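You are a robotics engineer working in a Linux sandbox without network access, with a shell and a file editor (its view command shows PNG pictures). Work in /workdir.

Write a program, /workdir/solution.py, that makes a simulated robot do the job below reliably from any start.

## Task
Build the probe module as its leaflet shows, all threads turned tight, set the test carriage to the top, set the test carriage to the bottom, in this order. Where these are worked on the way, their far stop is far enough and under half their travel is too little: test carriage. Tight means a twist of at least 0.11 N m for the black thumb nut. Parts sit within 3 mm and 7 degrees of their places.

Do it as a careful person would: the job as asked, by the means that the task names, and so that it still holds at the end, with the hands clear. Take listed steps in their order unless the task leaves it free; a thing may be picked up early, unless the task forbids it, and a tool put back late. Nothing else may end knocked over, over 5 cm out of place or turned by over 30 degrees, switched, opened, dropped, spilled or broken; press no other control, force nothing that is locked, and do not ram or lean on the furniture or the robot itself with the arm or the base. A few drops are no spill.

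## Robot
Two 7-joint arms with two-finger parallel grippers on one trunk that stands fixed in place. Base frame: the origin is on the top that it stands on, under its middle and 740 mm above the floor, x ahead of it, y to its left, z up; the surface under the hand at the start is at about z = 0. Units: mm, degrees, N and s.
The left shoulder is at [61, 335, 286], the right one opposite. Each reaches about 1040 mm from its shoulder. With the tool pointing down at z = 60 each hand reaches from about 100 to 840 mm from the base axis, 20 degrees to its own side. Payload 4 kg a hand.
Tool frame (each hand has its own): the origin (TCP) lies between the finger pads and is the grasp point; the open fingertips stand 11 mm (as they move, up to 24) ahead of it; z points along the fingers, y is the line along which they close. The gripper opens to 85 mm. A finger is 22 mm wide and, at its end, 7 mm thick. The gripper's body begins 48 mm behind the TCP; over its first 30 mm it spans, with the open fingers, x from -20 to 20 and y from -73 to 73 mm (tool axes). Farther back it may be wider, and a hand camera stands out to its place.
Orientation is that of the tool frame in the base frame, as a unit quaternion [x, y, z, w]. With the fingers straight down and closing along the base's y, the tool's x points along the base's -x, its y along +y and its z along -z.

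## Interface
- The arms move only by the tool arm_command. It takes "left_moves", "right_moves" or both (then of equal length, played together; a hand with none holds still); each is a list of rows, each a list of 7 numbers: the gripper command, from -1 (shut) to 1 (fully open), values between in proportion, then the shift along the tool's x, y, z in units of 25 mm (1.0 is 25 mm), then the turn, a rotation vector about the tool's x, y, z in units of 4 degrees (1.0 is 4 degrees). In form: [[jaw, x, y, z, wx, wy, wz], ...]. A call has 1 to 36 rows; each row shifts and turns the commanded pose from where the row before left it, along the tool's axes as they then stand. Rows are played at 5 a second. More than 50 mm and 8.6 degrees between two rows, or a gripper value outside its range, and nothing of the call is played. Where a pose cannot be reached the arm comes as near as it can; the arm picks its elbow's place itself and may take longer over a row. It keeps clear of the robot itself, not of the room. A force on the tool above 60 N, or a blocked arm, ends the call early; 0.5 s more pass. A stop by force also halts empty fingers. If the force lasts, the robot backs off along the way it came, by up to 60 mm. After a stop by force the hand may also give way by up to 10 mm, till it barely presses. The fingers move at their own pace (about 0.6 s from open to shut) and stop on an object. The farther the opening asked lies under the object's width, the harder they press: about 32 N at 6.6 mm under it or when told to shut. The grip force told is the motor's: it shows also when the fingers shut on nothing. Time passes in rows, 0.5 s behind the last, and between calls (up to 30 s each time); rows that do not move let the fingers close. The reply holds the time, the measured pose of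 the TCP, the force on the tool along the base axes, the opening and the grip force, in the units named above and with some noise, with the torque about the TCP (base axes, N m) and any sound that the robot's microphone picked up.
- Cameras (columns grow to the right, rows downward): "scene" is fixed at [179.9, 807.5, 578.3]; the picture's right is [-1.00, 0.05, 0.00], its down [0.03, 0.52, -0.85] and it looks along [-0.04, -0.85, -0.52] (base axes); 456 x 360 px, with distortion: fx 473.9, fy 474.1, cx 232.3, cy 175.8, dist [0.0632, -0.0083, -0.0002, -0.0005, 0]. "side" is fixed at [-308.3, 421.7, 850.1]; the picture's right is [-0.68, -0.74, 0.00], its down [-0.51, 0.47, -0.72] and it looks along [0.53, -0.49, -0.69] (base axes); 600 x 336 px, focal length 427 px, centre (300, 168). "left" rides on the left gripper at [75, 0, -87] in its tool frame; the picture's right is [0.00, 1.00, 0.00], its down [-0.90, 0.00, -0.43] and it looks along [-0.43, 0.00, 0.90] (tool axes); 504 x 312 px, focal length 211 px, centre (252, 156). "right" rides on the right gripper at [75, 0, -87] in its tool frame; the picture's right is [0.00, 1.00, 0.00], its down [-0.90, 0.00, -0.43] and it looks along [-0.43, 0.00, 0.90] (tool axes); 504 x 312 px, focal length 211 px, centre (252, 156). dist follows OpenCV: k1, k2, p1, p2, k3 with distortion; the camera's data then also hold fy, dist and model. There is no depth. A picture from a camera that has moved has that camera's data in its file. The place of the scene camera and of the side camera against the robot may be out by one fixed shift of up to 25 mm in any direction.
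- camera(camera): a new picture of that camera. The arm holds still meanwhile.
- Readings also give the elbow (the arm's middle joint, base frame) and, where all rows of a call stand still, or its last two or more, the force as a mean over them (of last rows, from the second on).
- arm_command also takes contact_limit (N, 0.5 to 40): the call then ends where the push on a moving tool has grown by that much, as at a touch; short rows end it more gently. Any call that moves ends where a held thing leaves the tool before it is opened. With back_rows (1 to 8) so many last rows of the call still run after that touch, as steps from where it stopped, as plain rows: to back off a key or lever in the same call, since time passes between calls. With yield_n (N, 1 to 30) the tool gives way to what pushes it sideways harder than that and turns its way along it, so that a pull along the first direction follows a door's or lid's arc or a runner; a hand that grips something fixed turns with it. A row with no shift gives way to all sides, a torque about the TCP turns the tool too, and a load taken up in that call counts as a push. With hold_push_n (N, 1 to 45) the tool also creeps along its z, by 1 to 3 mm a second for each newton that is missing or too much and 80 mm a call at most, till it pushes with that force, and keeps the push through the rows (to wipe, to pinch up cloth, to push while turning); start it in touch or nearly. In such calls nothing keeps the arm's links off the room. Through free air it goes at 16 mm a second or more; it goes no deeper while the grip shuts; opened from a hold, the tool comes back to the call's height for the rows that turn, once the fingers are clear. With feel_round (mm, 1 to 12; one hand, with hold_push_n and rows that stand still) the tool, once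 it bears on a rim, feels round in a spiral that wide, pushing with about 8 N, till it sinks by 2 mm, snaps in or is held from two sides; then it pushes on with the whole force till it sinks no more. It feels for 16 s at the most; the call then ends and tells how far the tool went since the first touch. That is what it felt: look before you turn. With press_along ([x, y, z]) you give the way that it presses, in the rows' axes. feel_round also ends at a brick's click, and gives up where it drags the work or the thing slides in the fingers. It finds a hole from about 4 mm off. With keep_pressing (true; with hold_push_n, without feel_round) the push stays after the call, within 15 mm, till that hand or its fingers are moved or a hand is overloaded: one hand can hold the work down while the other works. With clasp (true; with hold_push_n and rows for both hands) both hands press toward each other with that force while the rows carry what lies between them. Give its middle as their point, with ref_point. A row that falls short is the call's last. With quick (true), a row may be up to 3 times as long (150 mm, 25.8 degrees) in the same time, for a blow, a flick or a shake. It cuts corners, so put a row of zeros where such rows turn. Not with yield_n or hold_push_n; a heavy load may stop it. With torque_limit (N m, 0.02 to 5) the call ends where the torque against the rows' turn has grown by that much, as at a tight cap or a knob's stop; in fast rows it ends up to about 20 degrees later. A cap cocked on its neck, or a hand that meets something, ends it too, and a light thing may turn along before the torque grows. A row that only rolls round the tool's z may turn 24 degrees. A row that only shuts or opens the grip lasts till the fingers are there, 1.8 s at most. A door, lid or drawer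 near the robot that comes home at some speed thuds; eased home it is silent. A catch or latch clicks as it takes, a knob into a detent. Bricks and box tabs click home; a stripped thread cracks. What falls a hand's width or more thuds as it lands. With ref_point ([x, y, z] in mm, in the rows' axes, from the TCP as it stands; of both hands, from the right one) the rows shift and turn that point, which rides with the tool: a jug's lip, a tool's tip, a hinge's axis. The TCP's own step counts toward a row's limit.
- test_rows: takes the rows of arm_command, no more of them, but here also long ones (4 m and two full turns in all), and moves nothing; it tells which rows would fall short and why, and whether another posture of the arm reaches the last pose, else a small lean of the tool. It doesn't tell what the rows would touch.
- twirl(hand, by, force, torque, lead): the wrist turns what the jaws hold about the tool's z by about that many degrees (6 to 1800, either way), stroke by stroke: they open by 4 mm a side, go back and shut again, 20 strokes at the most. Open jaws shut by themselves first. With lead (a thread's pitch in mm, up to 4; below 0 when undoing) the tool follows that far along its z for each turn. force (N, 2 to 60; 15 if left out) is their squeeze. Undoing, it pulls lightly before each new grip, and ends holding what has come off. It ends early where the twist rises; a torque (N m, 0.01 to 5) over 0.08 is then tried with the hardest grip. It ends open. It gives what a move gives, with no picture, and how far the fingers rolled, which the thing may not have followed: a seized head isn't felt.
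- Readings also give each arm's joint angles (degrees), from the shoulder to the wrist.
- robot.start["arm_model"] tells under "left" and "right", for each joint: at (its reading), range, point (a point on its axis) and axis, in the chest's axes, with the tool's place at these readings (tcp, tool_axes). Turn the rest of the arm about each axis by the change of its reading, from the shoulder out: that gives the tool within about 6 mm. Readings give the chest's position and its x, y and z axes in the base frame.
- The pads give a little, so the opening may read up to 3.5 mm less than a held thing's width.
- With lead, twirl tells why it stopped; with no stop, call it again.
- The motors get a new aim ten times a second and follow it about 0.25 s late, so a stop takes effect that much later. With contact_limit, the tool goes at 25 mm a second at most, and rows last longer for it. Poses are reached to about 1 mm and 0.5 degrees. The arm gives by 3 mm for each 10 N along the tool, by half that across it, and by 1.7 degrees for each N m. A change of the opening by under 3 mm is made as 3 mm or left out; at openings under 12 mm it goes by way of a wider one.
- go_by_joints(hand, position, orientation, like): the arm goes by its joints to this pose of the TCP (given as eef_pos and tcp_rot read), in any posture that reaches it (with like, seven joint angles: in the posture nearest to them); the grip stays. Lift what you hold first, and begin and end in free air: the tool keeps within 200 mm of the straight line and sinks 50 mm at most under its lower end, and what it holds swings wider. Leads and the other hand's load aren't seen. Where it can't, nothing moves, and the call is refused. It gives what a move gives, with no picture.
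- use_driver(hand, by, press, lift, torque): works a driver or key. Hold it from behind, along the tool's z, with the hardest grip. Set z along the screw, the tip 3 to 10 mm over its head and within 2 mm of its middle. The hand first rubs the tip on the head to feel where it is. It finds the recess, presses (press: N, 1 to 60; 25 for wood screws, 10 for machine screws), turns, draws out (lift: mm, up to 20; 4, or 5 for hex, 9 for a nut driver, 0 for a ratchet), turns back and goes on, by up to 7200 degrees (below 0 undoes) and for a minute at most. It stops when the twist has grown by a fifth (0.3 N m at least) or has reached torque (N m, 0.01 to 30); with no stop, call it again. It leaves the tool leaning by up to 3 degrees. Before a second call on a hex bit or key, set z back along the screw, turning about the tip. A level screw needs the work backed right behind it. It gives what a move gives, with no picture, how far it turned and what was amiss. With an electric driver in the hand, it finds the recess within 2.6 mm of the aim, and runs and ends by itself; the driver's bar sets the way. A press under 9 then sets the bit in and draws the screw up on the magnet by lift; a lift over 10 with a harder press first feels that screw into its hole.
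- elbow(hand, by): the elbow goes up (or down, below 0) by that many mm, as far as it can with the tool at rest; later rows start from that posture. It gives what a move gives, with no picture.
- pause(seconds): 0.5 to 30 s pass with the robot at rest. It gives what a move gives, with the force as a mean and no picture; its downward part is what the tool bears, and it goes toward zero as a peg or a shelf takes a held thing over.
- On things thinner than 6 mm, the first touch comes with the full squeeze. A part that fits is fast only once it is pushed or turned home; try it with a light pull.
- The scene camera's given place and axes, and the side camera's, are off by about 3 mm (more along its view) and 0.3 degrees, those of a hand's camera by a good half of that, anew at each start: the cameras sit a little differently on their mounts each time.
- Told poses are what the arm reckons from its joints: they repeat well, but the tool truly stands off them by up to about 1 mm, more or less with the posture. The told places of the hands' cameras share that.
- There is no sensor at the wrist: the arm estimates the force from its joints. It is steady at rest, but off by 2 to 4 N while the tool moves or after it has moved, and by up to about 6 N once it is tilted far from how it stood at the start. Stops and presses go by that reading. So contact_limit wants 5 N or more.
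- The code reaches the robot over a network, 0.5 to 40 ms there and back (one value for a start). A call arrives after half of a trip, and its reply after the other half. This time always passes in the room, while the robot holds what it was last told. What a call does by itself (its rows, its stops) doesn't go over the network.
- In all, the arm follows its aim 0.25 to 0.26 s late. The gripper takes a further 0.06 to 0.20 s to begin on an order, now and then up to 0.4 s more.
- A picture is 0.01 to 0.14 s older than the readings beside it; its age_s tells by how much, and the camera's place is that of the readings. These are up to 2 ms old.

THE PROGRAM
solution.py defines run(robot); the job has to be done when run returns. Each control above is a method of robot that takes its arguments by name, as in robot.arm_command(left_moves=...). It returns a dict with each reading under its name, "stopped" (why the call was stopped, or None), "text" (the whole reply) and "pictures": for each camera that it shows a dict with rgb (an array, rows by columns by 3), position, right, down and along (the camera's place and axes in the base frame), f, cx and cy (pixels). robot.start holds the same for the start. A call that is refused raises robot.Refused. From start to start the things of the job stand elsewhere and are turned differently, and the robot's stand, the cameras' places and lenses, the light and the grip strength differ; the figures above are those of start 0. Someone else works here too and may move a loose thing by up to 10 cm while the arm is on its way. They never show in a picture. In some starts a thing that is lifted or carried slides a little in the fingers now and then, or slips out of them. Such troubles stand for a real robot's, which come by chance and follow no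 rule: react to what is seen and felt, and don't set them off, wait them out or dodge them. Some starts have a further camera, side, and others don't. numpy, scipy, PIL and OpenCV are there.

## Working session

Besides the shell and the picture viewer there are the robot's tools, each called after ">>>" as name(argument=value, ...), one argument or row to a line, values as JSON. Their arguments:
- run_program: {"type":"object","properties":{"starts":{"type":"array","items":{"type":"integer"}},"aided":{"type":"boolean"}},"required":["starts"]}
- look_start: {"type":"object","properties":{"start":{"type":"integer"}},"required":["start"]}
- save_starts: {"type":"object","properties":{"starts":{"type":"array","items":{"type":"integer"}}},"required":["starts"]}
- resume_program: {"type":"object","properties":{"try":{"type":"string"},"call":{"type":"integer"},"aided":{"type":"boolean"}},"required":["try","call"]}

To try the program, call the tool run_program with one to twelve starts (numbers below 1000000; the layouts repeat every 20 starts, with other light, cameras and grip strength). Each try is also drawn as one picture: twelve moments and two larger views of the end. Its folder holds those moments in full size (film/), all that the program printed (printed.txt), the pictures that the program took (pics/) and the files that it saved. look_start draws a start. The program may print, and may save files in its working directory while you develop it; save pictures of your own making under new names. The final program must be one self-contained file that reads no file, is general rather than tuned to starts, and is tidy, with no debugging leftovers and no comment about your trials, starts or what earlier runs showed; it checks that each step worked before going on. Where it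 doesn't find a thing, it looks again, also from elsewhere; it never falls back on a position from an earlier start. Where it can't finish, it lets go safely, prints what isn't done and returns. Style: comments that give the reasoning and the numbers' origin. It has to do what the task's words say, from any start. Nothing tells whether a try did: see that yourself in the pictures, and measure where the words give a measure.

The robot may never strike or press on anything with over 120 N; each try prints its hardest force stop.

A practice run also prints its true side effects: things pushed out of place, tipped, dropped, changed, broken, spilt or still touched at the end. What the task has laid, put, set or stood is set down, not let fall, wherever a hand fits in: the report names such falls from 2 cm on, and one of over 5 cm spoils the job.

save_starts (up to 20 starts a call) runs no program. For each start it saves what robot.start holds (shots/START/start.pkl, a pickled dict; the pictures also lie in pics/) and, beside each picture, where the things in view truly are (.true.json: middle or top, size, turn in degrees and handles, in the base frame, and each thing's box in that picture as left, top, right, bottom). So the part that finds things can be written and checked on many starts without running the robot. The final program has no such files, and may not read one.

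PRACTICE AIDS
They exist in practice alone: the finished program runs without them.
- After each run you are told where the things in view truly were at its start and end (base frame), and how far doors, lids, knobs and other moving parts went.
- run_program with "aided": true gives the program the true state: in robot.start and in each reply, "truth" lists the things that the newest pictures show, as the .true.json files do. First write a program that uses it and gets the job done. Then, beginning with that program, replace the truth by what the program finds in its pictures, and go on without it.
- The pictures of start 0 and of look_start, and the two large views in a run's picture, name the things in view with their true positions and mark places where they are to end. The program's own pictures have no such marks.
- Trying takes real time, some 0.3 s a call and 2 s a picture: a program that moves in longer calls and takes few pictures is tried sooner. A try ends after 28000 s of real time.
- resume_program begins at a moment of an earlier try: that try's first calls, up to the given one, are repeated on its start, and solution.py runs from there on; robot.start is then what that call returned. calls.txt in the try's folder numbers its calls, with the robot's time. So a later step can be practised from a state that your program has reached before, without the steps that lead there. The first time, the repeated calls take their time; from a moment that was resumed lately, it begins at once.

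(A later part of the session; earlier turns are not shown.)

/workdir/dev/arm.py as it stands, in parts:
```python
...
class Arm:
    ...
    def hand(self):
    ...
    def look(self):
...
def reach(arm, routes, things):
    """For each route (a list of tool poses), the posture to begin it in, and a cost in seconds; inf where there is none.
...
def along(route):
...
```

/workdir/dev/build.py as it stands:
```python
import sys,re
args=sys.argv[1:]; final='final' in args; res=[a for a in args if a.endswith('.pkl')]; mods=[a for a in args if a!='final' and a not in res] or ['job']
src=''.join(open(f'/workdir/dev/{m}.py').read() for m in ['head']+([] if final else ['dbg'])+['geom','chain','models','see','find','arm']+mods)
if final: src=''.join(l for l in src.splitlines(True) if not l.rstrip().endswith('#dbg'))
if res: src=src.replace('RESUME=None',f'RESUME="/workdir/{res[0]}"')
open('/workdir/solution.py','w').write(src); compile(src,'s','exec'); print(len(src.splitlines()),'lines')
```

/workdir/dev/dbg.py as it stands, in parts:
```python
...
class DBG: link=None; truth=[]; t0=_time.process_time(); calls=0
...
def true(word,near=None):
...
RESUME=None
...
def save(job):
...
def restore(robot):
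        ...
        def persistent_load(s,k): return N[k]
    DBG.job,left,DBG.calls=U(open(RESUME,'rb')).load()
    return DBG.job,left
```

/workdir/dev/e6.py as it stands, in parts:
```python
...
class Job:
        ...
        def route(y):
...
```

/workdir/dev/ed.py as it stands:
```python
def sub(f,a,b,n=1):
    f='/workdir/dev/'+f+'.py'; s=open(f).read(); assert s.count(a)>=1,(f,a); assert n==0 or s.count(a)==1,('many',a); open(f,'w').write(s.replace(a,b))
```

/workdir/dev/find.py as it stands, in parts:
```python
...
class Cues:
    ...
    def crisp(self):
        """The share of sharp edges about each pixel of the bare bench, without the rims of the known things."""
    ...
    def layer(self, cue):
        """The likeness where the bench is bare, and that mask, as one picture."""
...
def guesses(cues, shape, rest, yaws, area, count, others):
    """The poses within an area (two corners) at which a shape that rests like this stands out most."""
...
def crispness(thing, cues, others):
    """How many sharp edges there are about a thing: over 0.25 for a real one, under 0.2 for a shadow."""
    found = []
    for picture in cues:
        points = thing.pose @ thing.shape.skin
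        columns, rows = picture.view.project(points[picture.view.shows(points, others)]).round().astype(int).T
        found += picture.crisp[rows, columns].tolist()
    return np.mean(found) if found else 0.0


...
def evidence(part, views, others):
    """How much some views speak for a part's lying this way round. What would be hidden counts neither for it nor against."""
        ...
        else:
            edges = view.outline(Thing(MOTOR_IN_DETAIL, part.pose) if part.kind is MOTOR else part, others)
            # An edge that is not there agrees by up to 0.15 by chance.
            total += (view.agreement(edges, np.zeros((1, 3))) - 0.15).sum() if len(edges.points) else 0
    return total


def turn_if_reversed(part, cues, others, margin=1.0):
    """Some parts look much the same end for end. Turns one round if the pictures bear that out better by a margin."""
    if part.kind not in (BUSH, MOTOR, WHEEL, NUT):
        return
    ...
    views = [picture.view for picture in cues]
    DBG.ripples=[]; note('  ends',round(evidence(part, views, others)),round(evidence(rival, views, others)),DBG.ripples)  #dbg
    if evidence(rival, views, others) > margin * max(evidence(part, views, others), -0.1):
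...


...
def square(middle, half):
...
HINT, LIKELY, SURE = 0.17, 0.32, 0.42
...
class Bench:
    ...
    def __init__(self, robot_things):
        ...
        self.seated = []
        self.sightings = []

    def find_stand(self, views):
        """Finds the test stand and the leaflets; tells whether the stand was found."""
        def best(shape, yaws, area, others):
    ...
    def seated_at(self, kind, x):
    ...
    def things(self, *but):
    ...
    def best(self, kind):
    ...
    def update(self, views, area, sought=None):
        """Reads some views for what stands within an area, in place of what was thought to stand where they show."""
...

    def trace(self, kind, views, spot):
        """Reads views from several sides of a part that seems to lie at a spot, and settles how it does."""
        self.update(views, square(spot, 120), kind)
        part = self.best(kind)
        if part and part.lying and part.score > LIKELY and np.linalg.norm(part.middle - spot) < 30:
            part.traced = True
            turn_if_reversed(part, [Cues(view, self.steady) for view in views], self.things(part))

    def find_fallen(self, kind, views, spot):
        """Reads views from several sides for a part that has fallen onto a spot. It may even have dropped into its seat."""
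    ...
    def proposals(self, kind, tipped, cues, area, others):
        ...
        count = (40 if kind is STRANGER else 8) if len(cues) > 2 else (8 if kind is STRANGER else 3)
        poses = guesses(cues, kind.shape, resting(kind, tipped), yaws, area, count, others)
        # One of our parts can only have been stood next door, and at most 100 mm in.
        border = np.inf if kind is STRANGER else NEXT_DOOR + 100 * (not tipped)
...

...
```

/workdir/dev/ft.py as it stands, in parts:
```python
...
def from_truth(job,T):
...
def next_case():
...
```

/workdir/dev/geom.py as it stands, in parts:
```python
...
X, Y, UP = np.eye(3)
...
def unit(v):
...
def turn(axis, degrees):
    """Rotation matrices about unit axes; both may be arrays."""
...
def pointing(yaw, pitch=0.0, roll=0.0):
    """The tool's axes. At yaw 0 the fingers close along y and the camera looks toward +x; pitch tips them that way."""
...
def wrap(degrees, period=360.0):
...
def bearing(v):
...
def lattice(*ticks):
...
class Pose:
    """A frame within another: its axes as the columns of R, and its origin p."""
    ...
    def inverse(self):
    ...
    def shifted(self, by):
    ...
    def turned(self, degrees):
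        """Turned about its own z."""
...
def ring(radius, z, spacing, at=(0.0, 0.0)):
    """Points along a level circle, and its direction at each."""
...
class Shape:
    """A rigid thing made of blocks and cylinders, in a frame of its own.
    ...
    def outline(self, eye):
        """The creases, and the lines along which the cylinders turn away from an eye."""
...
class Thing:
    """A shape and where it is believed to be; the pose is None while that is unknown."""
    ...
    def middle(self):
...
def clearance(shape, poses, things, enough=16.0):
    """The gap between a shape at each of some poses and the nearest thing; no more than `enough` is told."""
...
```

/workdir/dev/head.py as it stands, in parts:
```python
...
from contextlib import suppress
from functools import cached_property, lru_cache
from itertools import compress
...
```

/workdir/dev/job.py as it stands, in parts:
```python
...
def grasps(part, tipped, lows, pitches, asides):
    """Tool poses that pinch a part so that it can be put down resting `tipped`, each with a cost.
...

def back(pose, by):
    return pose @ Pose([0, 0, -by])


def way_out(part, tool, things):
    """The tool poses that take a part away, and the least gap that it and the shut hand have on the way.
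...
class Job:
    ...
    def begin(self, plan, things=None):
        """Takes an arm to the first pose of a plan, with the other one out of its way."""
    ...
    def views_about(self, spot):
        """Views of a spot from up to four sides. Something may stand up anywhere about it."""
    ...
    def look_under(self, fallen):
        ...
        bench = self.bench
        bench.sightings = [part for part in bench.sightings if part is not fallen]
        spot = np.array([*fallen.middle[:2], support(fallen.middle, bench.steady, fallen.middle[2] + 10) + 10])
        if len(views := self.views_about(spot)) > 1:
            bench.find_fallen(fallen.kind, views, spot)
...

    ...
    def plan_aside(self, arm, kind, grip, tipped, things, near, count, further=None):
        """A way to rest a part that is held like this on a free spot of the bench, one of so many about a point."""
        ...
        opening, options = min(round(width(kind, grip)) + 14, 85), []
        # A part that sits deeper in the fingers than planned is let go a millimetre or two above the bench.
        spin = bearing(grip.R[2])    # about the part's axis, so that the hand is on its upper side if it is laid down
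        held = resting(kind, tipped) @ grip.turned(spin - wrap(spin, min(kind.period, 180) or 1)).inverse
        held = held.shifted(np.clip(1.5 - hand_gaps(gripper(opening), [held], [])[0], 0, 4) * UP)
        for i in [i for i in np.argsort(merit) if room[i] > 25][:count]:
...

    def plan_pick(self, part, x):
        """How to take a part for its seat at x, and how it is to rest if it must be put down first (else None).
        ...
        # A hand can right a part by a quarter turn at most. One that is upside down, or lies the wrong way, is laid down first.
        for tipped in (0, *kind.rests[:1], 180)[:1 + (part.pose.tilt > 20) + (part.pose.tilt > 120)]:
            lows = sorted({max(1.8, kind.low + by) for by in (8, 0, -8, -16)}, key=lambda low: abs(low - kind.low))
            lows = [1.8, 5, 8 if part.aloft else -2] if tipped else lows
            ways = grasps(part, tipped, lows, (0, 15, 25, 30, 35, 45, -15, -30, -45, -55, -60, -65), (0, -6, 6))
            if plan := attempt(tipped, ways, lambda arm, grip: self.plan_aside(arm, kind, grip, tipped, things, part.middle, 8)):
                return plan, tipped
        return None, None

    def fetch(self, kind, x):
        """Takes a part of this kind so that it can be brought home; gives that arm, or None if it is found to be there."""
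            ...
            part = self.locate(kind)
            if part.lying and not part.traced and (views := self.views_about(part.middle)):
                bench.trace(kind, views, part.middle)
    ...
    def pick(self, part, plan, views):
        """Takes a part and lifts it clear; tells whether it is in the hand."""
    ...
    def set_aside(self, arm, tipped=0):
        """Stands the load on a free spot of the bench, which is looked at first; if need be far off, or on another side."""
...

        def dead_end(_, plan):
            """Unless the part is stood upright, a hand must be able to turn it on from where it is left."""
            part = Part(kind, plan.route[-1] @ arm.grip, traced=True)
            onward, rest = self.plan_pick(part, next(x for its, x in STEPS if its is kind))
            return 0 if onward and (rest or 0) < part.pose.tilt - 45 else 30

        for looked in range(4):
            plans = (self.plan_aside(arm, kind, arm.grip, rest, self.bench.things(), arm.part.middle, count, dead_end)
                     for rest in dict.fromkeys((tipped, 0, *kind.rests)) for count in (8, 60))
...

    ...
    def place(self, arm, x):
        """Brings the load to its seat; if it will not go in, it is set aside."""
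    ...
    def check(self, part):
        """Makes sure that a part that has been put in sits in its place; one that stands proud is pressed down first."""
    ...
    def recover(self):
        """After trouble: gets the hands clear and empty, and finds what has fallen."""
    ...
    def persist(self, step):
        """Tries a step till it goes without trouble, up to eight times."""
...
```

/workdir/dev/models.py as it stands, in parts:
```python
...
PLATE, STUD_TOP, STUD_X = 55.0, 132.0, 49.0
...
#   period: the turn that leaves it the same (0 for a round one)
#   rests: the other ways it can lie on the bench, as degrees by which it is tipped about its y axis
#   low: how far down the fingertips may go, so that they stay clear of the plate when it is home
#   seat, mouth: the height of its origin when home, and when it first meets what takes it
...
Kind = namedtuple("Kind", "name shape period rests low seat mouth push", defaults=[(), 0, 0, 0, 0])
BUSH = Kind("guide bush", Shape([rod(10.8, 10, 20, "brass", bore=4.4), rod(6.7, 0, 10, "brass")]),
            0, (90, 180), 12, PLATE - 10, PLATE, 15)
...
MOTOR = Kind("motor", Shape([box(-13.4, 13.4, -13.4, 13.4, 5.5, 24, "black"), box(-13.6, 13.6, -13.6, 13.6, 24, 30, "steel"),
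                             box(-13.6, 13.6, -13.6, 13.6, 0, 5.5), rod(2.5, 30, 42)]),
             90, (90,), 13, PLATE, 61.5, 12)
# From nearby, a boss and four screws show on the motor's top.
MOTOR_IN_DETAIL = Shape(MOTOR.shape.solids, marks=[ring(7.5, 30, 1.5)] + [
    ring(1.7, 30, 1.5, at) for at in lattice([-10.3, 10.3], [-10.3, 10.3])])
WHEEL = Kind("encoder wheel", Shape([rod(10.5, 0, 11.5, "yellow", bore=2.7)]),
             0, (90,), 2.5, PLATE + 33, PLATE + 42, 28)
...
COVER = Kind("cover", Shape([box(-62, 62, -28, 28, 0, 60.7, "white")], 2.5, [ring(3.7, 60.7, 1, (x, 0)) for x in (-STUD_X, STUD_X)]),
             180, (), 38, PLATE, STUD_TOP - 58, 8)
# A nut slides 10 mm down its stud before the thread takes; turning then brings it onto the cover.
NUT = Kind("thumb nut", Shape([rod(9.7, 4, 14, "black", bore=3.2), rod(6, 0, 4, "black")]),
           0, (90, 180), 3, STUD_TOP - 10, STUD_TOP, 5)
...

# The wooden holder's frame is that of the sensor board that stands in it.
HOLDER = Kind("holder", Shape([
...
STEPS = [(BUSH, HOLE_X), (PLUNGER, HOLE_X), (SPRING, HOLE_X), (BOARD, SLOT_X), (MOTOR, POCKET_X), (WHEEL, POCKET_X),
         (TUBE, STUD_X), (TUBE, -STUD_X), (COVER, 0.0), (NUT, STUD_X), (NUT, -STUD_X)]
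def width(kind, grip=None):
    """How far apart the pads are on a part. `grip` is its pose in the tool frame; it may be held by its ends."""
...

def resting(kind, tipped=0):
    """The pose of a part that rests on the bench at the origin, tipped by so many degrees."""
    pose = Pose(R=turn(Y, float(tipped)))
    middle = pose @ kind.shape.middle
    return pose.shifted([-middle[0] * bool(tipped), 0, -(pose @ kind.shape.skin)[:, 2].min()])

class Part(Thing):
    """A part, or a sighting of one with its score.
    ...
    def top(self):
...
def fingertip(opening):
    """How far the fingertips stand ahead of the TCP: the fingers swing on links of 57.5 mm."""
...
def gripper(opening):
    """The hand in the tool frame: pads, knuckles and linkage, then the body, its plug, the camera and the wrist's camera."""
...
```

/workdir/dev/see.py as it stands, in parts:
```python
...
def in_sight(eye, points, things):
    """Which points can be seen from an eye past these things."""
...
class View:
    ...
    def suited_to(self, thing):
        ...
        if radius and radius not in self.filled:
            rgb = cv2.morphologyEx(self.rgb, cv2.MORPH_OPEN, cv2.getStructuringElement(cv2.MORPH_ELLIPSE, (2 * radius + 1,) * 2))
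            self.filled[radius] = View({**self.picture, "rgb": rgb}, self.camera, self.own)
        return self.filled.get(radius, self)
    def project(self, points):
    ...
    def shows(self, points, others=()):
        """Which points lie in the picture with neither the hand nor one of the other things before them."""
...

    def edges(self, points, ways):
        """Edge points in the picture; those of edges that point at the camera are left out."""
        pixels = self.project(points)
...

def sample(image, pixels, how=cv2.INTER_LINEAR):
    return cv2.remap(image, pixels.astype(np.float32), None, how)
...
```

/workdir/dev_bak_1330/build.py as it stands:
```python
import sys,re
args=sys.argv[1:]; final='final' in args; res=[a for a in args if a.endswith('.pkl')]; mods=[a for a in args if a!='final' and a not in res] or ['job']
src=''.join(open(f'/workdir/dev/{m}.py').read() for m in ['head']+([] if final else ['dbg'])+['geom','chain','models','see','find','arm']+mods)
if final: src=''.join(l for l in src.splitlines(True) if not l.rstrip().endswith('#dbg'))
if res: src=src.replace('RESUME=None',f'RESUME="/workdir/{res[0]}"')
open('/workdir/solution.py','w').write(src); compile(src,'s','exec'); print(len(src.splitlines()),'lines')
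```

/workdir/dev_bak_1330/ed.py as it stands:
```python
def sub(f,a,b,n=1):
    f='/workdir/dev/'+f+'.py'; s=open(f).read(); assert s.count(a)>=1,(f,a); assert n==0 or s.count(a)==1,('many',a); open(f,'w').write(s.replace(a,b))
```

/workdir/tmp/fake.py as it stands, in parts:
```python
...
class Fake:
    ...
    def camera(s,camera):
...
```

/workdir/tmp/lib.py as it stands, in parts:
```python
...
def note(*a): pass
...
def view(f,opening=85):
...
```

```bash
cd /workdir && cat > /tmp/e.py <<'EOF'
from ed import sub
sub('models', """# From nearby, a boss and four screws show on the motor's top.
MOTOR_IN_DETAIL = Shape(MOTOR.shape.solids, marks=[ring(7.5, 30, 1.5)] + [
    ring(1.7, 30, 1.5, at) for at in lattice([-10.3, 10.3], [-10.3, 10.3])])
""", "")
sub('models', """             180, (), 38, PLATE, STUD_TOP - 58, 8)""", """             180, (90,), 38, PLATE, STUD_TOP - 58, 8)""")
sub('models', """# The wooden holder's frame""", """# Fine details that tell a part's ends apart: the motor's shiny shaft and its four screws, and the vents in the cover.
BRIGHT, DARK = cv2.MORPH_TOPHAT, cv2.MORPH_BLACKHAT
TELLS = {MOTOR: [(lattice([0], [0], np.arange(33, 42, 2)), BRIGHT), (lattice([-10.3, 10.3], [-10.3, 10.3], [30]), DARK)],
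         COVER: [(lattice(np.linspace(-20, 20, 7), [-28, 28], [33, 39.5, 46]), DARK)]}

# The wooden holder's frame""")
sub('models', '''def resting(kind, tipped=0):
    """The pose of a part that rests on the bench at the origin, tipped by so many degrees."""
    pose = Pose(R=turn(Y, float(tipped)))
''', '''def resting(kind, tipped=0, spin=0):
    """The pose of a part that rests on the bench at the origin, tipped by so many degrees and spun about its own axis."""
    pose = Pose(R=turn(Y, float(tipped))).turned(float(spin))
''')
sub('see', """            rgb = cv2.morphologyEx(self.rgb, cv2.MORPH_OPEN, cv2.getStructuringElement(cv2.MORPH_ELLIPSE, (2 * radius + 1,) * 2))
""", """            rgb = cv2.morphologyEx(self.rgb, cv2.MORPH_OPEN, disc(radius))
""")
sub('see', """def sample(image, pixels""", """def disc(radius):
    return cv2.getStructuringElement(cv2.MORPH_ELLIPSE, (2 * max(1, round(radius)) + 1,) * 2)


def sample(image, pixels""")
sub('find', """        else:
            edges = view.outline(Thing(MOTOR_IN_DETAIL, part.pose) if part.kind is MOTOR else part, others)
""", """        elif part.kind in TELLS:
            light, scale = view.rgb.sum(2), view.f / np.linalg.norm(part.middle - view.camera.p)
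            for points, shade in TELLS[part.kind]:
                # Details under 4.6 mm wide stand out by 0.2 to 1 of the picture's lightness; bare surfaces by under 0.1.
                detail = cv2.dilate(cv2.morphologyEx(light, shade, disc(2.3 * scale)), disc(1.2 * scale)) / np.median(light)
                points = part.pose @ points
                total += (view.read(detail, points + 4 * unit(view.camera.p - points), [*others, part]) - 0.12).sum()
        else:
            edges = view.outline(part, others)
""")
sub('see', """    def edges(self, points, ways):
""", """    def read(self, layer, points, others=()):
        \"\"\"The values that a layer of the picture has at those of some points that show.\"\"\"
        columns, rows = self.project(points[self.shows(points, others)]).round().astype(int).T
        return layer[rows, columns]

    def edges(self, points, ways):
""")
sub('find', """    found = []
    for picture in cues:
        points = thing.pose @ thing.shape.skin
        columns, rows = picture.view.project(points[picture.view.shows(points, others)]).round().astype(int).T
        found += picture.crisp[rows, columns].tolist()
    return np.mean(found) if found else 0.0
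""", """    found = [value for picture in cues for value in picture.view.read(picture.crisp, thing.pose @ thing.shape.skin, others)]
    return np.mean(found or 0.0)
""")
sub('find', "if part.kind not in (BUSH, MOTOR, WHEEL, NUT):", "if part.kind not in (BUSH, MOTOR, WHEEL, COVER, NUT):")
sub('find', "note('  ends',round(evidence(part, views, others)),round(evidence(rival, views, others))", "note('  ends',round(evidence(part, views, others),1),round(evidence(rival, views, others),1)")
sub('find', """        poses = guesses(cues, kind.shape, resting(kind, tipped), yaws, area, count, others)
""", """        # The cover stands on its end when it is tipped; it may also lie on its side.
        spins = (0, 90) if kind is COVER and tipped else (0,)
        poses = [pose for spin in spins for pose in guesses(cues, kind.shape, resting(kind, tipped, spin), yaws, area, count, others)]
""")
sub('find', """        self.sightings = []

    def find_stand""", """        self.sightings = []
        self.strays = []    # the kinds of which one has fallen

    def find_stand""")
sub('find', """    def trace(self, kind, views, spot):
        \"\"\"Reads views from several sides of a part that seems to lie at a spot, and settles how it does.\"\"\"
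        self.update(views, square(spot, 120), kind)
        part = self.best(kind)
        if part and part.lying and part.score > LIKELY and np.linalg.norm(part.middle - spot) < 30:
""", """    def in_doubt(self, part):
        \"\"\"Whether a part may have fallen, and has not been looked at from several sides since.\"\"\"
        return not part.traced and (part.lying or part.kind in self.strays)

    def trace(self, kind, views, spot):
        \"\"\"Reads views from several sides of a part that seems to have fallen to a spot, and settles how it rests.\"\"\"
        self.update(views, square(spot, 120), kind)
        part = self.best(kind)
        if part and self.in_doubt(part) and part.score > LIKELY and np.linalg.norm(part.middle - spot) < 30:
""")
sub('job', "            if part.lying and not part.traced and (views := self.views_about(part.middle)):", "            if bench.in_doubt(part) and (views := self.views_about(part.middle)):")
sub('job', """        bench.sightings = [part for part in bench.sightings if part is not fallen]
""", """        bench.sightings = [part for part in bench.sightings if part is not fallen]
        bench.strays.append(fallen.kind)
""")
sub('job', """def back(pose, by):""", """def corner_grasps(cover):
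    \"\"\"Tool poses that pinch the cover so that it can be stood on its end, each with a cost.

    It is hollow, so they are at a corner, where its open side gives a pad two walls to bear on.
    \"\"\"
    for spin, yaw, pitch in lattice([0, 180], [0, 90, 180, 270], [-55, -45, -35, 35, 45, 55]):
        R = pointing(yaw, pitch)
        # The point 10 mm behind the fingertips goes 10 mm in from both walls.
        p = 114 * UP - 19 * np.sign(pitch) * turn(UP, yaw) @ X - (fingertip(width(COVER)) - 10) * R[:, 2]
        tool = cover.pose @ resting(COVER, 90, spin).inverse @ Pose(p, R)
        lean, slope = 180 - tool.tilt, abs(tool.R[2, 1])
        if lean < 66 and slope < 0.7:
            yield tool, lean / 5 + 10 * slope


def back(pose, by):""")
sub('job', """            ways = grasps(part, tipped, lows, (0, 15, 25, 30, 35, 45, -15, -30, -45, -55, -60, -65), (0, -6, 6))
""", """            ways = grasps(part, tipped, lows, (0, 15, 25, 30, 35, 45, -15, -30, -45, -55, -60, -65), (0, -6, 6))
            if kind is COVER and tipped:
                ways = corner_grasps(part) if tipped == 90 else []
""")
sub('dbg', "    DBG.job,left,DBG.calls=U(open(RESUME,'rb')).load()\n", "    DBG.job,left,DBG.calls=U(open(RESUME,'rb')).load()\n    DBG.job['bench'].__dict__.setdefault('strays',[])\n")
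EOF
cd dev && PYTHONPATH=. python /tmp/e.py && cd .. && python dev/build.py && cat tmp/plans.py | head -50 && cat tmp/t100.py | head -30 && cat dev/e16.py && cat tmp/cases3.py
```

```text
2550 lines
# plans for every part of every layout, with the module built as far as it is at that step
import sys,time
args=sys.argv[1:]; sys.argv=sys.argv[:1]
from fake import *
from t15 import truth
np.set_printoptions(precision=1,suppress=True,linewidth=170)
S.note=lambda *a:None
NAMES={'brass guide bush':S.BUSH,'red probe plunger':S.PLUNGER,'blue coil spring':S.SPRING,'green sensor board':S.BOARD,'small square motor':S.MOTOR,'spacer tube':S.TUBE,'white module cover':S.COVER,'yellow encoder wheel':S.WHEEL,'black thumb nut':S.NUT}
def setup(n):
    F=Fake(n); job=S.Job(F); b=job.bench; T=truth(n); get=lambda k:[t for t in T if t['name']==k]
    c=get('test carriage')[0]['centre']; b.stand=S.Pose([round((c[0]-69.7)/5)*5,c[1]+2,0]); l=get('probe module leaflet')[0]
    b.carriage=S.Thing(S.CARRIAGE,b.stand)
    b.fixed+=[S.Thing(S.COLUMN,b.stand),S.Thing(S.WALLS,b.stand),S.Thing(S.LEAFLET,S.Pose([*l['centre'][:2],0],S.turn(S.UP,l['yaw']+90.))@S.Pose([-96.5,0,0]))]
    for k,K in NAMES.items():
        for t in get(k):
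            p=S.Part(K,S.Pose([*t['centre'][:2],max(0,t['foot_top_z'][0]) if t.get('tilt',0)<5 and 'foot_top_z' in t else 0],S.turn(S.UP,t['yaw']+(90. if K in(S.COVER,S.BOARD) else 0.))),.8); p.t=t
            if t.get('tilt',0)>20: p.pose=S.Pose([*t['centre'][:2],0],S.turn(S.UP,0.))@S.resting(K,K.rests[0]); print('lying',n,t)
            b.sightings.append(p)
    B=[p for p in b.sightings if p.kind is S.BOARD][0]
    h=[t for t in T if 'holder' in t['name'] or 'rack' in t['name'] or 'tray' in t['name']]
    H=B.pose
    if h and ((H@np.array([-44.,0,0]))[:2]-h[0]['centre'][:2])@((H@np.array([-44.,0,0]))[:2]-h[0]['centre'][:2])>900: H=B.pose=H.turned(180.)
    b.sightings.append(S.Part(S.HOLDER,H,.8))
    for a in job.arms:
        p,R=a.chain.forward(S.PARKED)[:2]; F.put(a.name,S.Pose(p[0],R[0]),S.PARKED.copy()); a.aim=S.Pose(p[0],R[0])
    job.link.readings=F.r
    return F,job,b
def show(plan,tipped): return f'{plan.arm.name} yaw {plan.route[-1].yaw:.0f} lean {180-plan.route[-1].tilt:.0f} open {plan.opening} cost {plan.cost:.1f} tipped {tipped}' if plan else 'NONE'
if __name__=='__main__':
  for n in map(int,args):
    F,job,b=setup(n)
    for kind,x in S.STEPS:
        part=b.best(kind)
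        if not part: print(n,kind.name,'missing'); continue
        t=time.process_time(); plan,tipped=job.plan_pick(part,x); t=time.process_time()-t
        msg=show(plan,tipped)
        if not plan or tipped is not None or plan.cost>14 or t>6:
            if not plan:
                b.move_carriage(b.carriage.pose.shifted(65*S.UP)); t2=time.process_time(); msg+=' | raised: '+show(*job.plan_pick(part,x))+' %.0fs'%(time.process_time()-t2); b.move_carriage(b.stand)
            print(n,kind.name,(b.stand.inverse@part.middle).round(),msg,'%.0fs'%t,flush=True)
        b.sightings.remove(part); part.pose=b.stand@S.Pose([x,0,kind.seat if kind is not S.NUT else S.NUT_TIGHT]); b.seated.append(part)
import sys,pickle
sys.argv=sys.argv[:1]
from plans import *
def load(path,n):
    F=Fake(n); S.DBG.link=S.Link(F); N=S._named()
    class U(pickle.Unpickler):
        def persistent_load(s,k): return N[k]
    d,left,calls=U(open(path,'rb')).load()
    job=S.Job.__new__(S.Job); job.__dict__=d; return job
if __name__=='__main__':
    job=load('/workdir/runs/042_start62/state_163.pkl',2); b=job.bench
    print([(p.kind.name,p.middle.round(),round(p.score,2)) for p in b.loose])
    part=b.best(S.MOTOR); base=b.carriage.pose
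    for h in (0,60,63,65,70):
        b.move_carriage(base.shifted(h*S.UP))
        for d in ([0,0,0],[.7,.7,0],[0,-.7,0]):
            p0=part.pose; part.pose=p0.shifted(d)
            print(h,d,show(*job.plan_pick(part,21.)),flush=True); part.pose=p0

MAX_TROUBLES=99; MAX_STEP=230
def flip(job,kind,T):
    global grasps
    g,pa=grasps,job.plan_aside; part=job.bench.best(kind)
    grasps=lambda part,tipped,lows,pitches,asides: g(part,T,[1.8,5,-2] if T<180 else [1.8,4,-2],pitches,asides) if not tipped else iter(())
    job.plan_aside=lambda arm,kind,grip,tipped,things,near,count,further=None: pa(arm,kind,grip,T,things,near,count) if kind is not BOARD or T else None
    holder=Part.in_holder; Part.in_holder=property(lambda s:False if not INJ.picking else holder.fget(s)); INJ.picking=False
    try:
        plan,_=job.plan_pick(part,None); INJ.picking=True
        if not plan: note('NOFLIP',kind.name); return
        note('FLIP',kind.name,T,round(180-plan.route[-1].tilt))
        job.begin(plan)
        if job.pick(part,plan,[plan.arm.look()]): job.set_aside(plan.arm,T)
    finally: grasps=g; del job.plan_aside; Part.in_holder=holder
def run(robot):
    case=next_case(); note('CASE',case); job=INJ.job=Job(robot); b=job.bench; from_truth(job,robot.start['truth'])
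    for i,mode in case['steps']:
        kind,x=STEPS[i]; save(job); job.tries.clear()
        def step():
            if arm:=job.fetch(kind,x): job.place(arm,x)
            part=b.seated_at(kind,x)
            if kind.push>15: job.press_home(part,2)
            if kind is not NUT: job.check(part)
        try:
            try:
                if mode=='q':
                    if arm:=quick_pick(job,kind,x): quick_place(job,arm,x); job.checked.append(b.seated[-1]); continue
                else:
                    flip(job,kind,kind.rests[0])
                    if mode=='u': flip(job,kind,180)
                    job.fallen.append(b.best(kind)); job.tries.clear(); job.recover()
            except Dropped as e: job.fallen.append(e.part); job.recover()
            job.persist(step)
            note('DONE',kind.name,true(kind.name,b.seated[-1].middle))
        except (Trouble,SystemExit) as e:
            note('FAILED',kind.name,e); DBG.step=DBG.calls; job.fallen.clear()
            try: job.recover()
            except Trouble as e: note('FAILED again',e); return
        if DBG.calls>case.get('calls',520): return
import sys,json,os,shutil
shutil.rmtree('/workdir/tmp/cases',ignore_errors=True); os.makedirs('/workdir/tmp/cases')
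for i,a in enumerate(sys.argv[1:]):
    json.dump(dict(steps=[(int(s[:-1]),s[-1]) for s in a.split(',')]),open(f'/workdir/tmp/cases/{i:02d}.json','w'))
```

```bash
cd /workdir/tmp && export OMP_NUM_THREADS=1 OPENBLAS_NUM_THREADS=1 && cat > t110.py <<'EOF'
from t109 import *
from t100 import load
S.true=lambda *a:[]
def chain(job,kind,x):
    b=job.bench
    for step in range(4):
        p=b.best(kind); t=time.process_time(); plan,tipped=job.plan_pick(p,x); print('  pick',p.middle.round(),p.pose.R[2].round(1),show(plan,tipped),'%.0fs'%(time.process_time()-t),flush=True)
        if not plan or tipped is None: return
        grip=plan.route[-1].inverse@p.pose; b.sightings=[q for q in b.sightings if q is not p]
        def dead_end(_,pl):
            part=S.Part(kind,pl.route[-1]@grip,traced=True); onward,rest=job.plan_pick(part,x)
            return 0 if onward and (rest or 0)<part.pose.tilt-45 else 30
        t=time.process_time(); pl=job.plan_aside(plan.arm,kind,grip,tipped,b.things(),p.middle,8,dead_end); print('  aside',show(pl,tipped),'%.0fs'%(time.process_time()-t))
        b.sightings.append(S.Part(kind,pl.route[-1]@grip,.8,True))
def st():
    job=load('/workdir/runs/046_start69/state_649.pkl',9); job.bench.strays=[]; b=job.bench
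    b.sightings=[p for p in b.sightings if p.kind is not S.COVER]; return job,b
if __name__=='__main__':
    job,b=st(); t=time.process_time()
    b.find_fallen(S.COVER,V69([666,670,674,678]),np.array([330,-110,10.])); p=b.best(S.COVER); print(p.middle,p.pose.R.round(1).tolist(),p.score,len(p.views),time.process_time()-t)
    chain(job,S.COVER,0.)
    job,b=st(); t=time.process_time()
    b.update(V69([688]),S.square([311,-131],120),S.COVER); print([(p.middle.round(),p.pose.R[2].round(1),round(p.score,2)) for p in b.sightings if p.kind is S.COVER],time.process_time()-t)
    b.trace(S.COVER,V69([666,670,674,678]),np.array([311,-131,28.])); p=b.best(S.COVER); print(p.middle,p.pose.z,p.traced,p.score)
    rng=np.random.default_rng(0)
    for i in range(6):
        job,b=st(); R=S.turn(S.UP,rng.uniform(0,360)); rest=[S.resting(S.COVER,90,90),S.resting(S.COVER,180)][i%3==2]
        while True:
            p=S.Part(S.COVER,S.Pose([rng.uniform(200,450),rng.uniform(-200,200),0],R)@rest,.8,True)
            if S.clearance(p.shape,[p.pose],b.things())[0]>3: break
        b.sightings.append(p); print(i); chain(job,S.COVER,0.)
EOF
python t110.py
```

```text
[ 310.89 -131.58   28.16] [[-0.7, 0.0, -0.7], [-0.7, -0.0, 0.7], [0.0, 1.0, 0.0]] 0.6253101457236957 4 132.364329082
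  pick [ 311. -132.   28.] [0. 1. 0.] NONE 0s
[(array([ 311., -132.,   28.]), array([0., 1., 0.]), np.float64(0.67))] 0.6771611810000024
[ 310.89 -131.58   28.01] [-0.73  0.68  0.  ] True 0.6168422377202141
0
  pick [ 267. -184.   28.] [-0.  1.  0.] right yaw 139 lean 35 open 75 cost 20.9 tipped 90 0s
  aside right yaw 120 lean 55 open 75 cost 10.8 tipped 90 1s
  pick [ 305. -105.   62.] [ 1. -0.  0.] left yaw 30 lean 25 open 70 cost 13.1 tipped 0 1s
  aside left yaw -180 lean 65 open 70 cost 11.7 tipped 0 0s
  pick [ 345. -145.   30.] [0. 0. 1.] left yaw 0 lean 0 open 70 cost 1.1 tipped None 0s
1
  pick [ 382. -130.   28.] [-0.  1.  0.] left yaw 96 lean 35 open 75 cost 11.9 tipped 90 0s
  aside left yaw -30 lean 55 open 75 cost 6.3 tipped 90 1s
  pick [ 345. -145.   62.] [1. 0. 0.] left yaw 60 lean 25 open 70 cost 12.9 tipped 0 1s
  aside left yaw 180 lean 65 open 70 cost 11.1 tipped 0 0s
  pick [ 345. -145.   30.] [-0. -0.  1.] left yaw -0 lean 0 open 70 cost 1.1 tipped None 0s
2
  pick [335. -80.  30.] [-0.  0. -1.] right yaw 131 lean 35 open 70 cost 18.0 tipped 90 0s
  aside right yaw 120 lean 55 open 70 cost 10.4 tipped 90 2s
  pick [ 305. -105.   62.] [-1. -0.  0.] right yaw 120 lean 25 open 70 cost 17.1 tipped 0 2s
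  aside right yaw 120 lean 65 open 70 cost 12.2 tipped 0 0s
  pick [ 305. -105.   30.] [-0.  0.  1.] left yaw -60 lean 0 open 70 cost 2.6 tipped None 0s
3
  pick [449. 192.  28.] [-0.  1.  0.] left yaw 62 lean 35 open 75 cost 13.1 tipped 90 0s
  aside left yaw -0 lean 55 open 75 cost 9.7 tipped 90 2s
  pick [ 345. -145.   62.] [-1.  0.  0.] left yaw 90 lean 45 open 70 cost 15.5 tipped None 0s
4
  pick [ 297. -146.   28.] [-0.  1.  0.] right yaw 157 lean 35 open 75 cost 18.1 tipped 90 0s
  aside right yaw 120 lean 55 open 75 cost 10.4 tipped 90 1s
  pick [ 305. -105.   62.] [1. 0. 0.] left yaw 30 lean 25 open 70 cost 13.1 tipped 0 1s
  aside left yaw -180 lean 65 open 70 cost 11.7 tipped 0 0s
  pick [ 345. -145.   30.] [0. 0. 1.] left yaw 0 lean 0 open 70 cost 1.1 tipped None 0s
5
  pick [331. -76.  30.] [-0.  0. -1.] NONE 0s
```

```bash
cd /workdir/tmp && export OMP_NUM_THREADS=1 OPENBLAS_NUM_THREADS=1 && cat > t111.py <<'EOF'
from t110 import *
job,b=st(); R=S.turn(S.UP,227.)@S.turn(S.X,90.)
p=S.Part(S.COVER,S.Pose(np.array([310.7,-131.7,28])-R@S.COVER.shape.middle,R),.8,True); b.sightings.append(p)
things=b.things(p); print(b.stand.p,[(getattr(t,'kind',S.Kind('big',0,0)).name,t.middle.round()) for t in things if t not in b.seated])
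for tool,c in S.corner_grasps(p):
    route=[S.back(tool,120),S.back(tool,50),tool]
    g=[S.clearance(S.gripper(75),S.along(route),[t]).min() for t in things]
    print(tool.p.round(),round(tool.yaw),round(180-tool.tilt),round(min(g),1),things[np.argmin(g)].middle.round(),[round(S.reach(a,[route],things)[1][0],1) for a in job.arms],round(S.way_out(p,tool,things)[1],1),max(S.in_sight(t@job.arms[0].mount.p,p.pose@p.shape.skin,things).mean() for t in route[:2]))
EOF
python t111.py
```

```text
[344.45  55.13   0.  ] [('big', array([-114.,    0.,  450.])), ('big', array([ 62., 335., 168.])), ('big', array([  63., -335.,  168.])), ('big', array([477.,  55., 142.])), ('big', array([294., 155., 600.])), ('big', array([ 582., -196.,  132.])), ('big', array([586., 571., 132.])), ('big', array([379.,  37.,  88.])), ('thumb nut', array([ 427., -243.,    7.])), ('holder', array([303., 174.,  12.])), ('thumb nut', array([ 172., -131.,    7.])), ('other thing', array([402., 350.,  14.])), ('other thing', array([402., 415.,  14.])), ('other thing', array([330., 355.,  14.])), ('other thing', array([395., 468.,  14.])), ('other thing', array([292., 480.,  14.])), ('other thing', array([338., 420.,  14.]))]
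[350. -89.  55.] -133 35 -35.3 [477.  55. 142.] [np.float64(inf), np.float64(inf)] -31.4 1.0
[351. -88.  54.] -133 45 -20.8 [477.  55. 142.] [np.float64(inf), np.float64(inf)] -15.9 1.0
[352. -88.  53.] -133 55 -33.3 [477.  55. 142.] [np.float64(inf), np.float64(inf)] -27.5 0.5208333333333334
[352. -88.  53.] 47 55 -33.3 [477.  55. 142.] [np.float64(inf), np.float64(inf)] -27.5 1.0
[351. -88.  54.] 47 45 -20.8 [477.  55. 142.] [np.float64(inf), np.float64(inf)] -15.9 1.0
[350. -89.  55.] 47 35 -35.3 [477.  55. 142.] [np.float64(inf), np.float64(inf)] -31.4 1.0
[ 270. -176.   53.] -133 55 -62.9 [  63. -335.  168.] [np.float64(inf), np.float64(inf)] -55.0 1.0
[ 270. -175.   54.] -133 45 -42.4 [  63. -335.  168.] [np.float64(inf), np.float64(inf)] -34.5 1.0
[ 271. -174.   55.] -133 35 -8.2 [  63. -335.  168.] [np.float64(inf), np.float64(inf)] -0.7 1.0
[ 271. -174.   55.] 47 35 -36.9 [  63. -335.  168.] [np.float64(inf), np.float64(inf)] -28.9 1.0
[ 270. -175.   54.] 47 45 -66.8 [  63. -335.  168.] [np.float64(inf), np.float64(inf)] -58.9 1.0
[ 270. -176.   53.] 47 55 -66.0 [  63. -335.  168.] [np.float64(inf), np.float64(inf)] -62.3 1.0
```

```bash
cd /workdir && cat > /tmp/e.py <<'EOF'
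from ed import sub
sub('models', """             180, (90,), 38, PLATE, STUD_TOP - 58, 8)""", """             180, (90, -90), 38, PLATE, STUD_TOP - 58, 8)""")
sub('models', """as degrees by which it is tipped about its y axis
""", """as degrees by which it is tipped about its y axis (below 0: its x axis)
""")
sub('models', '''def resting(kind, tipped=0, spin=0):
    """The pose of a part that rests on the bench at the origin, tipped by so many degrees and spun about its own axis."""
    pose = Pose(R=turn(Y, float(tipped))).turned(float(spin))
    middle = pose @ kind.shape.middle
    return pose.shifted([-middle[0] * bool(tipped), 0, -(pose @ kind.shape.skin)[:, 2].min()])
''', '''def resting(kind, tipped=0):
    """The pose of a part that rests on the bench at the origin, tipped by so many degrees."""
    pose = Pose(R=turn(X if tipped < 0 else Y, float(tipped)))
    x, y, _ = pose @ kind.shape.middle * bool(tipped)
    return pose.shifted([-x, -y, -(pose @ kind.shape.skin)[:, 2].min()])
''')
sub('find', """        # The cover stands on its end when it is tipped; it may also lie on its side.
        spins = (0, 90) if kind is COVER and tipped else (0,)
        poses = [pose for spin in spins for pose in guesses(cues, kind.shape, resting(kind, tipped, spin), yaws, area, count, others)]
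""", """        poses = guesses(cues, kind.shape, resting(kind, tipped), yaws, area, count, others)
""")
s=open('job.py').read(); a=s.index('def corner_grasps'); b=s.index('def back(pose, by)')
s=s[:a]+'''def cover_grasps(cover, tipped):
    """The same for the cover when it cannot be put down upright at once.

    It is hollow, so it is pinched where a pad on its open side has a wall to bear on: at the face that will be uppermost.
    """
    for spin, yaw, pitch in lattice([0, 180], [0, 90, 180, 270], np.arange(-65, 66, 10)):
        rest, R = resting(COVER, tipped).turned(spin), pointing(yaw, pitch)
        # The pads go 10 mm in from that face and, when it is an end, from the wall toward the hand.
        p = ((rest @ COVER.shape.skin)[:, 2].max() - 10) * UP - 19 * np.sign(pitch) * turn(UP, yaw) @ X - 9 * R[:, 2]
        held = rest.inverse @ Pose(p, R)
        tool = cover.pose @ held
        lean, slope = 180 - tool.tilt, abs(tool.R[2, 1])
        if lean < 66 and slope < 0.6 and abs(held.R[0, 1]) < 0.5:
            yield tool, lean / 5 + 10 * slope + abs(pitch) / 10


'''+s[b:]
open('job.py','w').write(s)
sub('job', """                ways = corner_grasps(part) if tipped == 90 else []
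""", """                ways = cover_grasps(part, tipped)
""")
sub('job', """        for tipped in (0, *kind.rests[:1], 180)[:1 + (part.pose.tilt > 20) + (part.pose.tilt > 120)]:
""", """        for tipped in dict.fromkeys((0, *kind.rests, 180)):
            if tipped and part.pose.tilt < (120 if tipped == 180 else 20):
                break
""")
sub('job', """        spin = bearing(grip.R[2])    # about the part's axis, so that the hand is on its upper side if it is laid down
        held = resting(kind, tipped) @ grip.turned(spin - wrap(spin, min(kind.period, 180) or 1)).inverse
        held = held.shifted(""", """        held = held.shifted(""")
sub('job', """        # A part that sits deeper in the fingers than planned""", """        # The part is spun about its axis so that the hand is on its upper side.
        rest = resting(kind, tipped)
        spin = bearing(grip.R[2]) - bearing(-rest.R[2])
        held = rest @ grip.turned(spin - wrap(spin, min(kind.period, 180) or 1)).inverse
        # A part that sits deeper in the fingers than planned""")
sub('job', """        def dead_end(_, plan):
            \"\"\"Unless the part is stood upright, a hand must be able to turn it on from where it is left.\"\"\"
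            part = Part(kind, plan.route[-1] @ arm.grip, traced=True)
            onward, rest = self.plan_pick(part, next(x for its, x in STEPS if its is kind))
            return 0 if onward and (rest or 0) < part.pose.tilt - 45 else 30
""", """        def dead_end(rest, _, plan):
            \"\"\"Unless the part is stood upright, a hand must be able to turn it on from where it is left.\"\"\"
            part = Part(kind, plan.route[-1] @ arm.grip, traced=True)
            onward, then = self.plan_pick(part, next(x for its, x in STEPS if its is kind))
            order = (None, 0, *kind.rests, 180)
            return 0 if onward and order.index(then) < order.index(rest) else 30
""")
sub('job', "arm.part.middle, count, dead_end)", "arm.part.middle, count, partial(dead_end, rest))")
sub('head', "from functools import cached_property, lru_cache", "from functools import cached_property, lru_cache, partial")
EOF
cd dev && PYTHONPATH=. python /tmp/e.py && cd .. && python dev/build.py && cd tmp && python - <<'EOF'
s=open('t110.py').read()
s=s.replace("return 0 if onward and (rest or 0)<part.pose.tilt-45 else 30","o=(None,0,*kind.rests,180); return 0 if onward and o.index(rest)<o.index(tipped) else 30").replace("range(4):\n        p=","range(6):\n        p=")
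s=s.replace("    b.find_fallen(S.COVER,V69([666,670,674,678]),np.array([330,-110,10.])); p=b.best(S.COVER); print(p.middle,p.pose.R.round(1).tolist(),p.score,len(p.views),time.process_time()-t)\n    chain(job,S.COVER,0.)\n","")
s=s.replace("p.traced,p.score)\n","p.traced,p.score); chain(job,S.COVER,0.)\n").replace("S.resting(S.COVER,90,90)","S.resting(S.COVER,-90)").replace("for i in range(6)","for i in range(15)").replace("; print('  aside',show(pl,tipped),'%.0fs'%(time.process_time()-t))","")
open('t110.py','w').write(s)
EOF
export OMP_NUM_THREADS=1 OPENBLAS_NUM_THREADS=1; python t110.py | cut -c1-110
```

```text
2554 lines
[(array([ 311., -132.,   28.]), array([-0., -1.,  0.]), np.float64(0.67))] 0.8854253420000001
[ 310.89 -131.58   28.01] [-0.73  0.68  0.  ] True 0.6168422377202213
  pick [ 311. -132.   28.] [-0. -1.  0.] left yaw -133 lean 25 open 75 cost 24.6 tipped 90 0s
  pick [ 345. -145.   62.] [-1. -0.  0.] right yaw 90 lean 25 open 70 cost 19.2 tipped 0 1s
  pick [ 305. -105.   30.] [-0. -0.  1.] left yaw -60 lean 0 open 70 cost 2.6 tipped None 0s
0
  pick [ 267. -184.   28.] [ 0. -1.  0.] left yaw 49 lean 25 open 75 cost 16.3 tipped 90 0s
  pick [ 305. -145.   62.] [-1. -0.  0.] right yaw 90 lean 25 open 70 cost 27.8 tipped 0 1s
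  pick [ 305. -105.   30.] [-0. -0.  1.] left yaw -60 lean 0 open 70 cost 2.6 tipped None 0s
1
  pick [ 404. -199.   28.] [ 0. -1.  0.] left yaw 6 lean 25 open 75 cost 17.1 tipped 90 0s
  pick [ 345. -145.   62.] [-1. -0.  0.] left yaw -0 lean 45 open 70 cost 18.9 tipped None 1s
2
  pick [208.  92.  30.] [-0.  0. -1.] left yaw -51 lean 5 open 70 cost 5.7 tipped 180 0s
  pick [ 305. -105.   30.] [-0.  0. -1.] left yaw -30 lean 25 open 70 cost 17.6 tipped 90 0s
  pick [ 345. -145.   62.] [ 1. -0.  0.] right yaw 90 lean 25 open 70 cost 19.2 tipped 0 1s
  pick [ 305. -105.   30.] [0. 0. 1.] left yaw -60 lean 0 open 70 cost 2.6 tipped None 0s
3
  pick [449. 192.  28.] [ 0. -1.  0.] left yaw 63 lean 25 open 75 cost 17.9 tipped 90 0s
  pick [ 345. -145.   62.] [ 1. -0.  0.] left yaw 90 lean 45 open 70 cost 15.5 tipped None 0s
4
  pick [ 297. -146.   28.] [ 0. -1.  0.] left yaw 67 lean 25 open 75 cost 16.3 tipped 90 0s
  pick [ 305. -145.   62.] [-1.  0.  0.] right yaw 90 lean 25 open 70 cost 27.8 tipped 0 1s
  pick [ 305. -105.   30.] [-0.  0.  1.] left yaw -60 lean 0 open 70 cost 2.6 tipped None 0s
5
  pick [331. -76.  30.] [-0.  0. -1.] left yaw 80 lean 25 open 70 cost 17.0 tipped 90 0s
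  pick [ 345. -145.   62.] [1. 0. 0.] left yaw -180 lean 25 open 70 cost 15.8 tipped 0 2s
  pick [ 345. -145.   30.] [-0.  0.  1.] left yaw 0 lean 0 open 70 cost 1.1 tipped None 0s
6
  pick [284. -43.  28.] [ 0. -1.  0.] left yaw -5 lean 25 open 75 cost 16.5 tipped 90 0s
  pick [ 345. -145.   62.] [-1.  0.  0.] right yaw 90 lean 25 open 70 cost 19.2 tipped 0 1s
  pick [ 305. -105.   30.] [-0. -0.  1.] left yaw -60 lean 0 open 70 cost 2.6 tipped None 0s
7
  pick [221. 133.  28.] [ 0. -1.  0.] left yaw -40 lean 5 open 75 cost 6.8 tipped -90 0s
  pick [ 305. -105.   28.] [ 0. -1.  0.] left yaw -30 lean 25 open 75 cost 17.6 tipped 90 0s
  pick [ 345. -145.   62.] [-1.  0.  0.] left yaw -0 lean 45 open 70 cost 18.9 tipped None 1s
8
  pick [215. -66.  30.] [-0.  0. -1.] left yaw 103 lean 25 open 70 cost 19.5 tipped 90 0s
  pick [ 345. -145.   62.] [-1.  0.  0.] right yaw 90 lean 25 open 70 cost 19.2 tipped 0 1s
  pick [ 305. -105.   30.] [-0. -0.  1.] left yaw -60 lean 0 open 70 cost 2.6 tipped None 0s
9
  pick [ 258. -179.   28.] [ 0. -1.  0.] left yaw 54 lean 25 open 75 cost 16.4 tipped 90 0s
  pick [ 305. -145.   62.] [ 1. -0.  0.] left yaw 90 lean 45 open 70 cost 18.1 tipped None 1s
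10
  pick [ 250. -164.   28.] [ 0. -1.  0.] right yaw 146 lean 25 open 75 cost 23.1 tipped 90 0s
  pick [ 305. -105.   62.] [-1. -0.  0.] left yaw 30 lean 25 open 70 cost 13.1 tipped 0 1s
  pick [ 345. -145.   30.] [0. 0. 1.] left yaw -0 lean 0 open 70 cost 1.1 tipped None 0s
11
  pick [ 291. -158.   30.] [-0.  0. -1.] left yaw 29 lean 25 open 70 cost 16.1 tipped 90 0s
  pick [ 305. -145.   62.] [1. 0. 0.] right yaw 180 lean 45 open 70 cost 20.1 tipped None 1s
12
  pick [449. 180.  28.] [ 0. -1.  0.] left yaw 46 lean 25 open 75 cost 17.7 tipped 90 0s
  pick [ 345. -145.   62.] [-1. -0.  0.] right yaw 90 lean 25 open 70 cost 19.2 tipped 0 1s
  pick [ 305. -105.   30.] [-0.  0.  1.] left yaw -60 lean 0 open 70 cost 2.6 tipped None 0s
13
  pick [432. 187.  28.] [ 0. -1.  0.] left yaw -14 lean 25 open 75 cost 20.5 tipped 90 0s
  pick [ 345. -145.   62.] [-1. -0.  0.] right yaw 90 lean 25 open 70 cost 19.2 tipped 0 1s
  pick [ 305. -105.   30.] [-0. -0.  1.] left yaw -60 lean 0 open 70 cost 2.6 tipped None 0s
14
  pick [ 439. -140.   30.] [-0.  0. -1.] left yaw 5 lean 25 open 70 cost 17.1 tipped 90 0s
  pick [ 345. -145.   62.] [ 1. -0.  0.] right yaw 90 lean 25 open 70 cost 19.2 tipped 0 1s
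  pick [ 305. -105.   30.] [ 0. -0.  1.] left yaw -60 lean 0 open 70 cost 2.6 tipped None 0s
```

```bash
cd /workdir && cat > /tmp/e.py <<'EOF'
from ed import sub
sub('job', """                if shut < 0 or shown < 0.6 and not part.aloft or (gap := way_out(part, plan.route[-1], things)[1]) < least_gap:
                    return np.inf
""", """                if shut < 0 or clearance(gripper(plan.opening), plan.route[-1:], [part])[0] < 2 or shown < 0.6 and not part.aloft:
                    return np.inf
                if (gap := way_out(part, plan.route[-1], things)[1]) < least_gap:
                    return np.inf
""")
EOF
cd dev && PYTHONPATH=. python /tmp/e.py && cd .. && cat > dev/e18.py <<'EOF'

MAX_TROUBLES=99; MAX_STEP=330
def flip(job,T):
    global grasps
    g,pa=grasps,job.plan_aside; part=job.bench.best(COVER)
    grasps=lambda part,tipped,lows,pitches,asides: cover_grasps(part,T) if not tipped else iter(())
    job.plan_aside=lambda arm,kind,grip,tipped,things,near,count,further=None: pa(arm,kind,grip,T,things,near,count)
    try:
        plan,_=job.plan_pick(part,None)
        if not plan: note('NOFLIP'); return
        note('FLIP',T,round(180-plan.route[-1].tilt))
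        job.begin(plan)
        if job.pick(part,plan,[plan.arm.look()]): job.set_aside(plan.arm,T)
    finally: grasps=g; del job.plan_aside
def run(robot):
    case=next_case(); note('CASE',case); job=INJ.job=Job(robot); b=job.bench; from_truth(job,robot.start['truth'])
    (i,mode),=case['steps']; kind,x=COVER,0.; save(job)
    def step():
        if arm:=job.fetch(kind,x): job.place(arm,x)
        job.check(b.seated_at(kind,x))
    try:
        flip(job,90); flip(job,180 if mode=='u' else -90)
        job.fallen.append(b.best(kind)); job.tries.clear(); job.recover()
    except Dropped as e: job.fallen.append(e.part); job.recover()
    job.persist(step)
    note('DONE',kind.name,true(kind.name,b.seated[-1].middle))
EOF
cat dev/build.py; python dev/build.py && cd tmp && export OMP_NUM_THREADS=1 OPENBLAS_NUM_THREADS=1 && (python t110.py | cut -c1-110 | grep -c NONE; python plans.py 0 1 2 3 4 | cut -c1-160) && cd .. && python dev/build.py job ft e18 && python tmp/cases3.py 8f 8u
```

```text
import sys,re
args=sys.argv[1:]; final='final' in args; res=[a for a in args if a.endswith('.pkl')]; mods=[a for a in args if a!='final' and a not in res] or ['job']
src=''.join(open(f'/workdir/dev/{m}.py').read() for m in ['head']+([] if final else ['dbg'])+['geom','chain','models','see','find','arm']+mods)
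if final: src=''.join(l for l in src.splitlines(True) if not l.rstrip().endswith('#dbg'))
if res: src=src.replace('RESUME=None',f'RESUME="/workdir/{res[0]}"')
open('/workdir/solution.py','w').write(src); compile(src,'s','exec'); print(len(src.splitlines()),'lines')
2556 lines
0
0 thumb nut [60. 31.  7.] left yaw 80 lean 45 open 26 cost 22.2 tipped 0 6s
lying 1 {'name': 'red probe plunger', 'centre': [418.0, 224.0, 8.0], 'size': [18.0, 18.0, 56.0], 'yaw': 24.0, 'tilt': 86, 'foot_top_z': [-6.0, 23.0], 'box': [33
1 plunger [ 73. 169.   8.] left yaw 180 lean 19 open 32 cost 16.2 tipped 0 1s
1 motor [-212. -292.   21.] left yaw -135 lean 15 open 41 cost 14.4 tipped None 1s
1 spacer tube [-249.  -66.   29.] right yaw -171 lean 15 open 29 cost 12.9 tipped None 8s
2 guide bush [139. 144.  10.] right yaw 33 lean 0 open 36 cost 10.4 tipped None 6s
2 motor [-30. -39.  21.] left yaw 74 lean 25 open 41 cost 26.5 tipped 0 3s
2 encoder wheel [-114.   -9.    6.] right yaw 9 lean 0 open 35 cost 10.5 tipped None 8s
3 sensor board [13. 50. 20.] NONE | raised: NONE 0s 0s
3 thumb nut [-64. -42.   7.] left yaw 49 lean 30 open 33 cost 14.0 tipped None 6s
2652 lines
```

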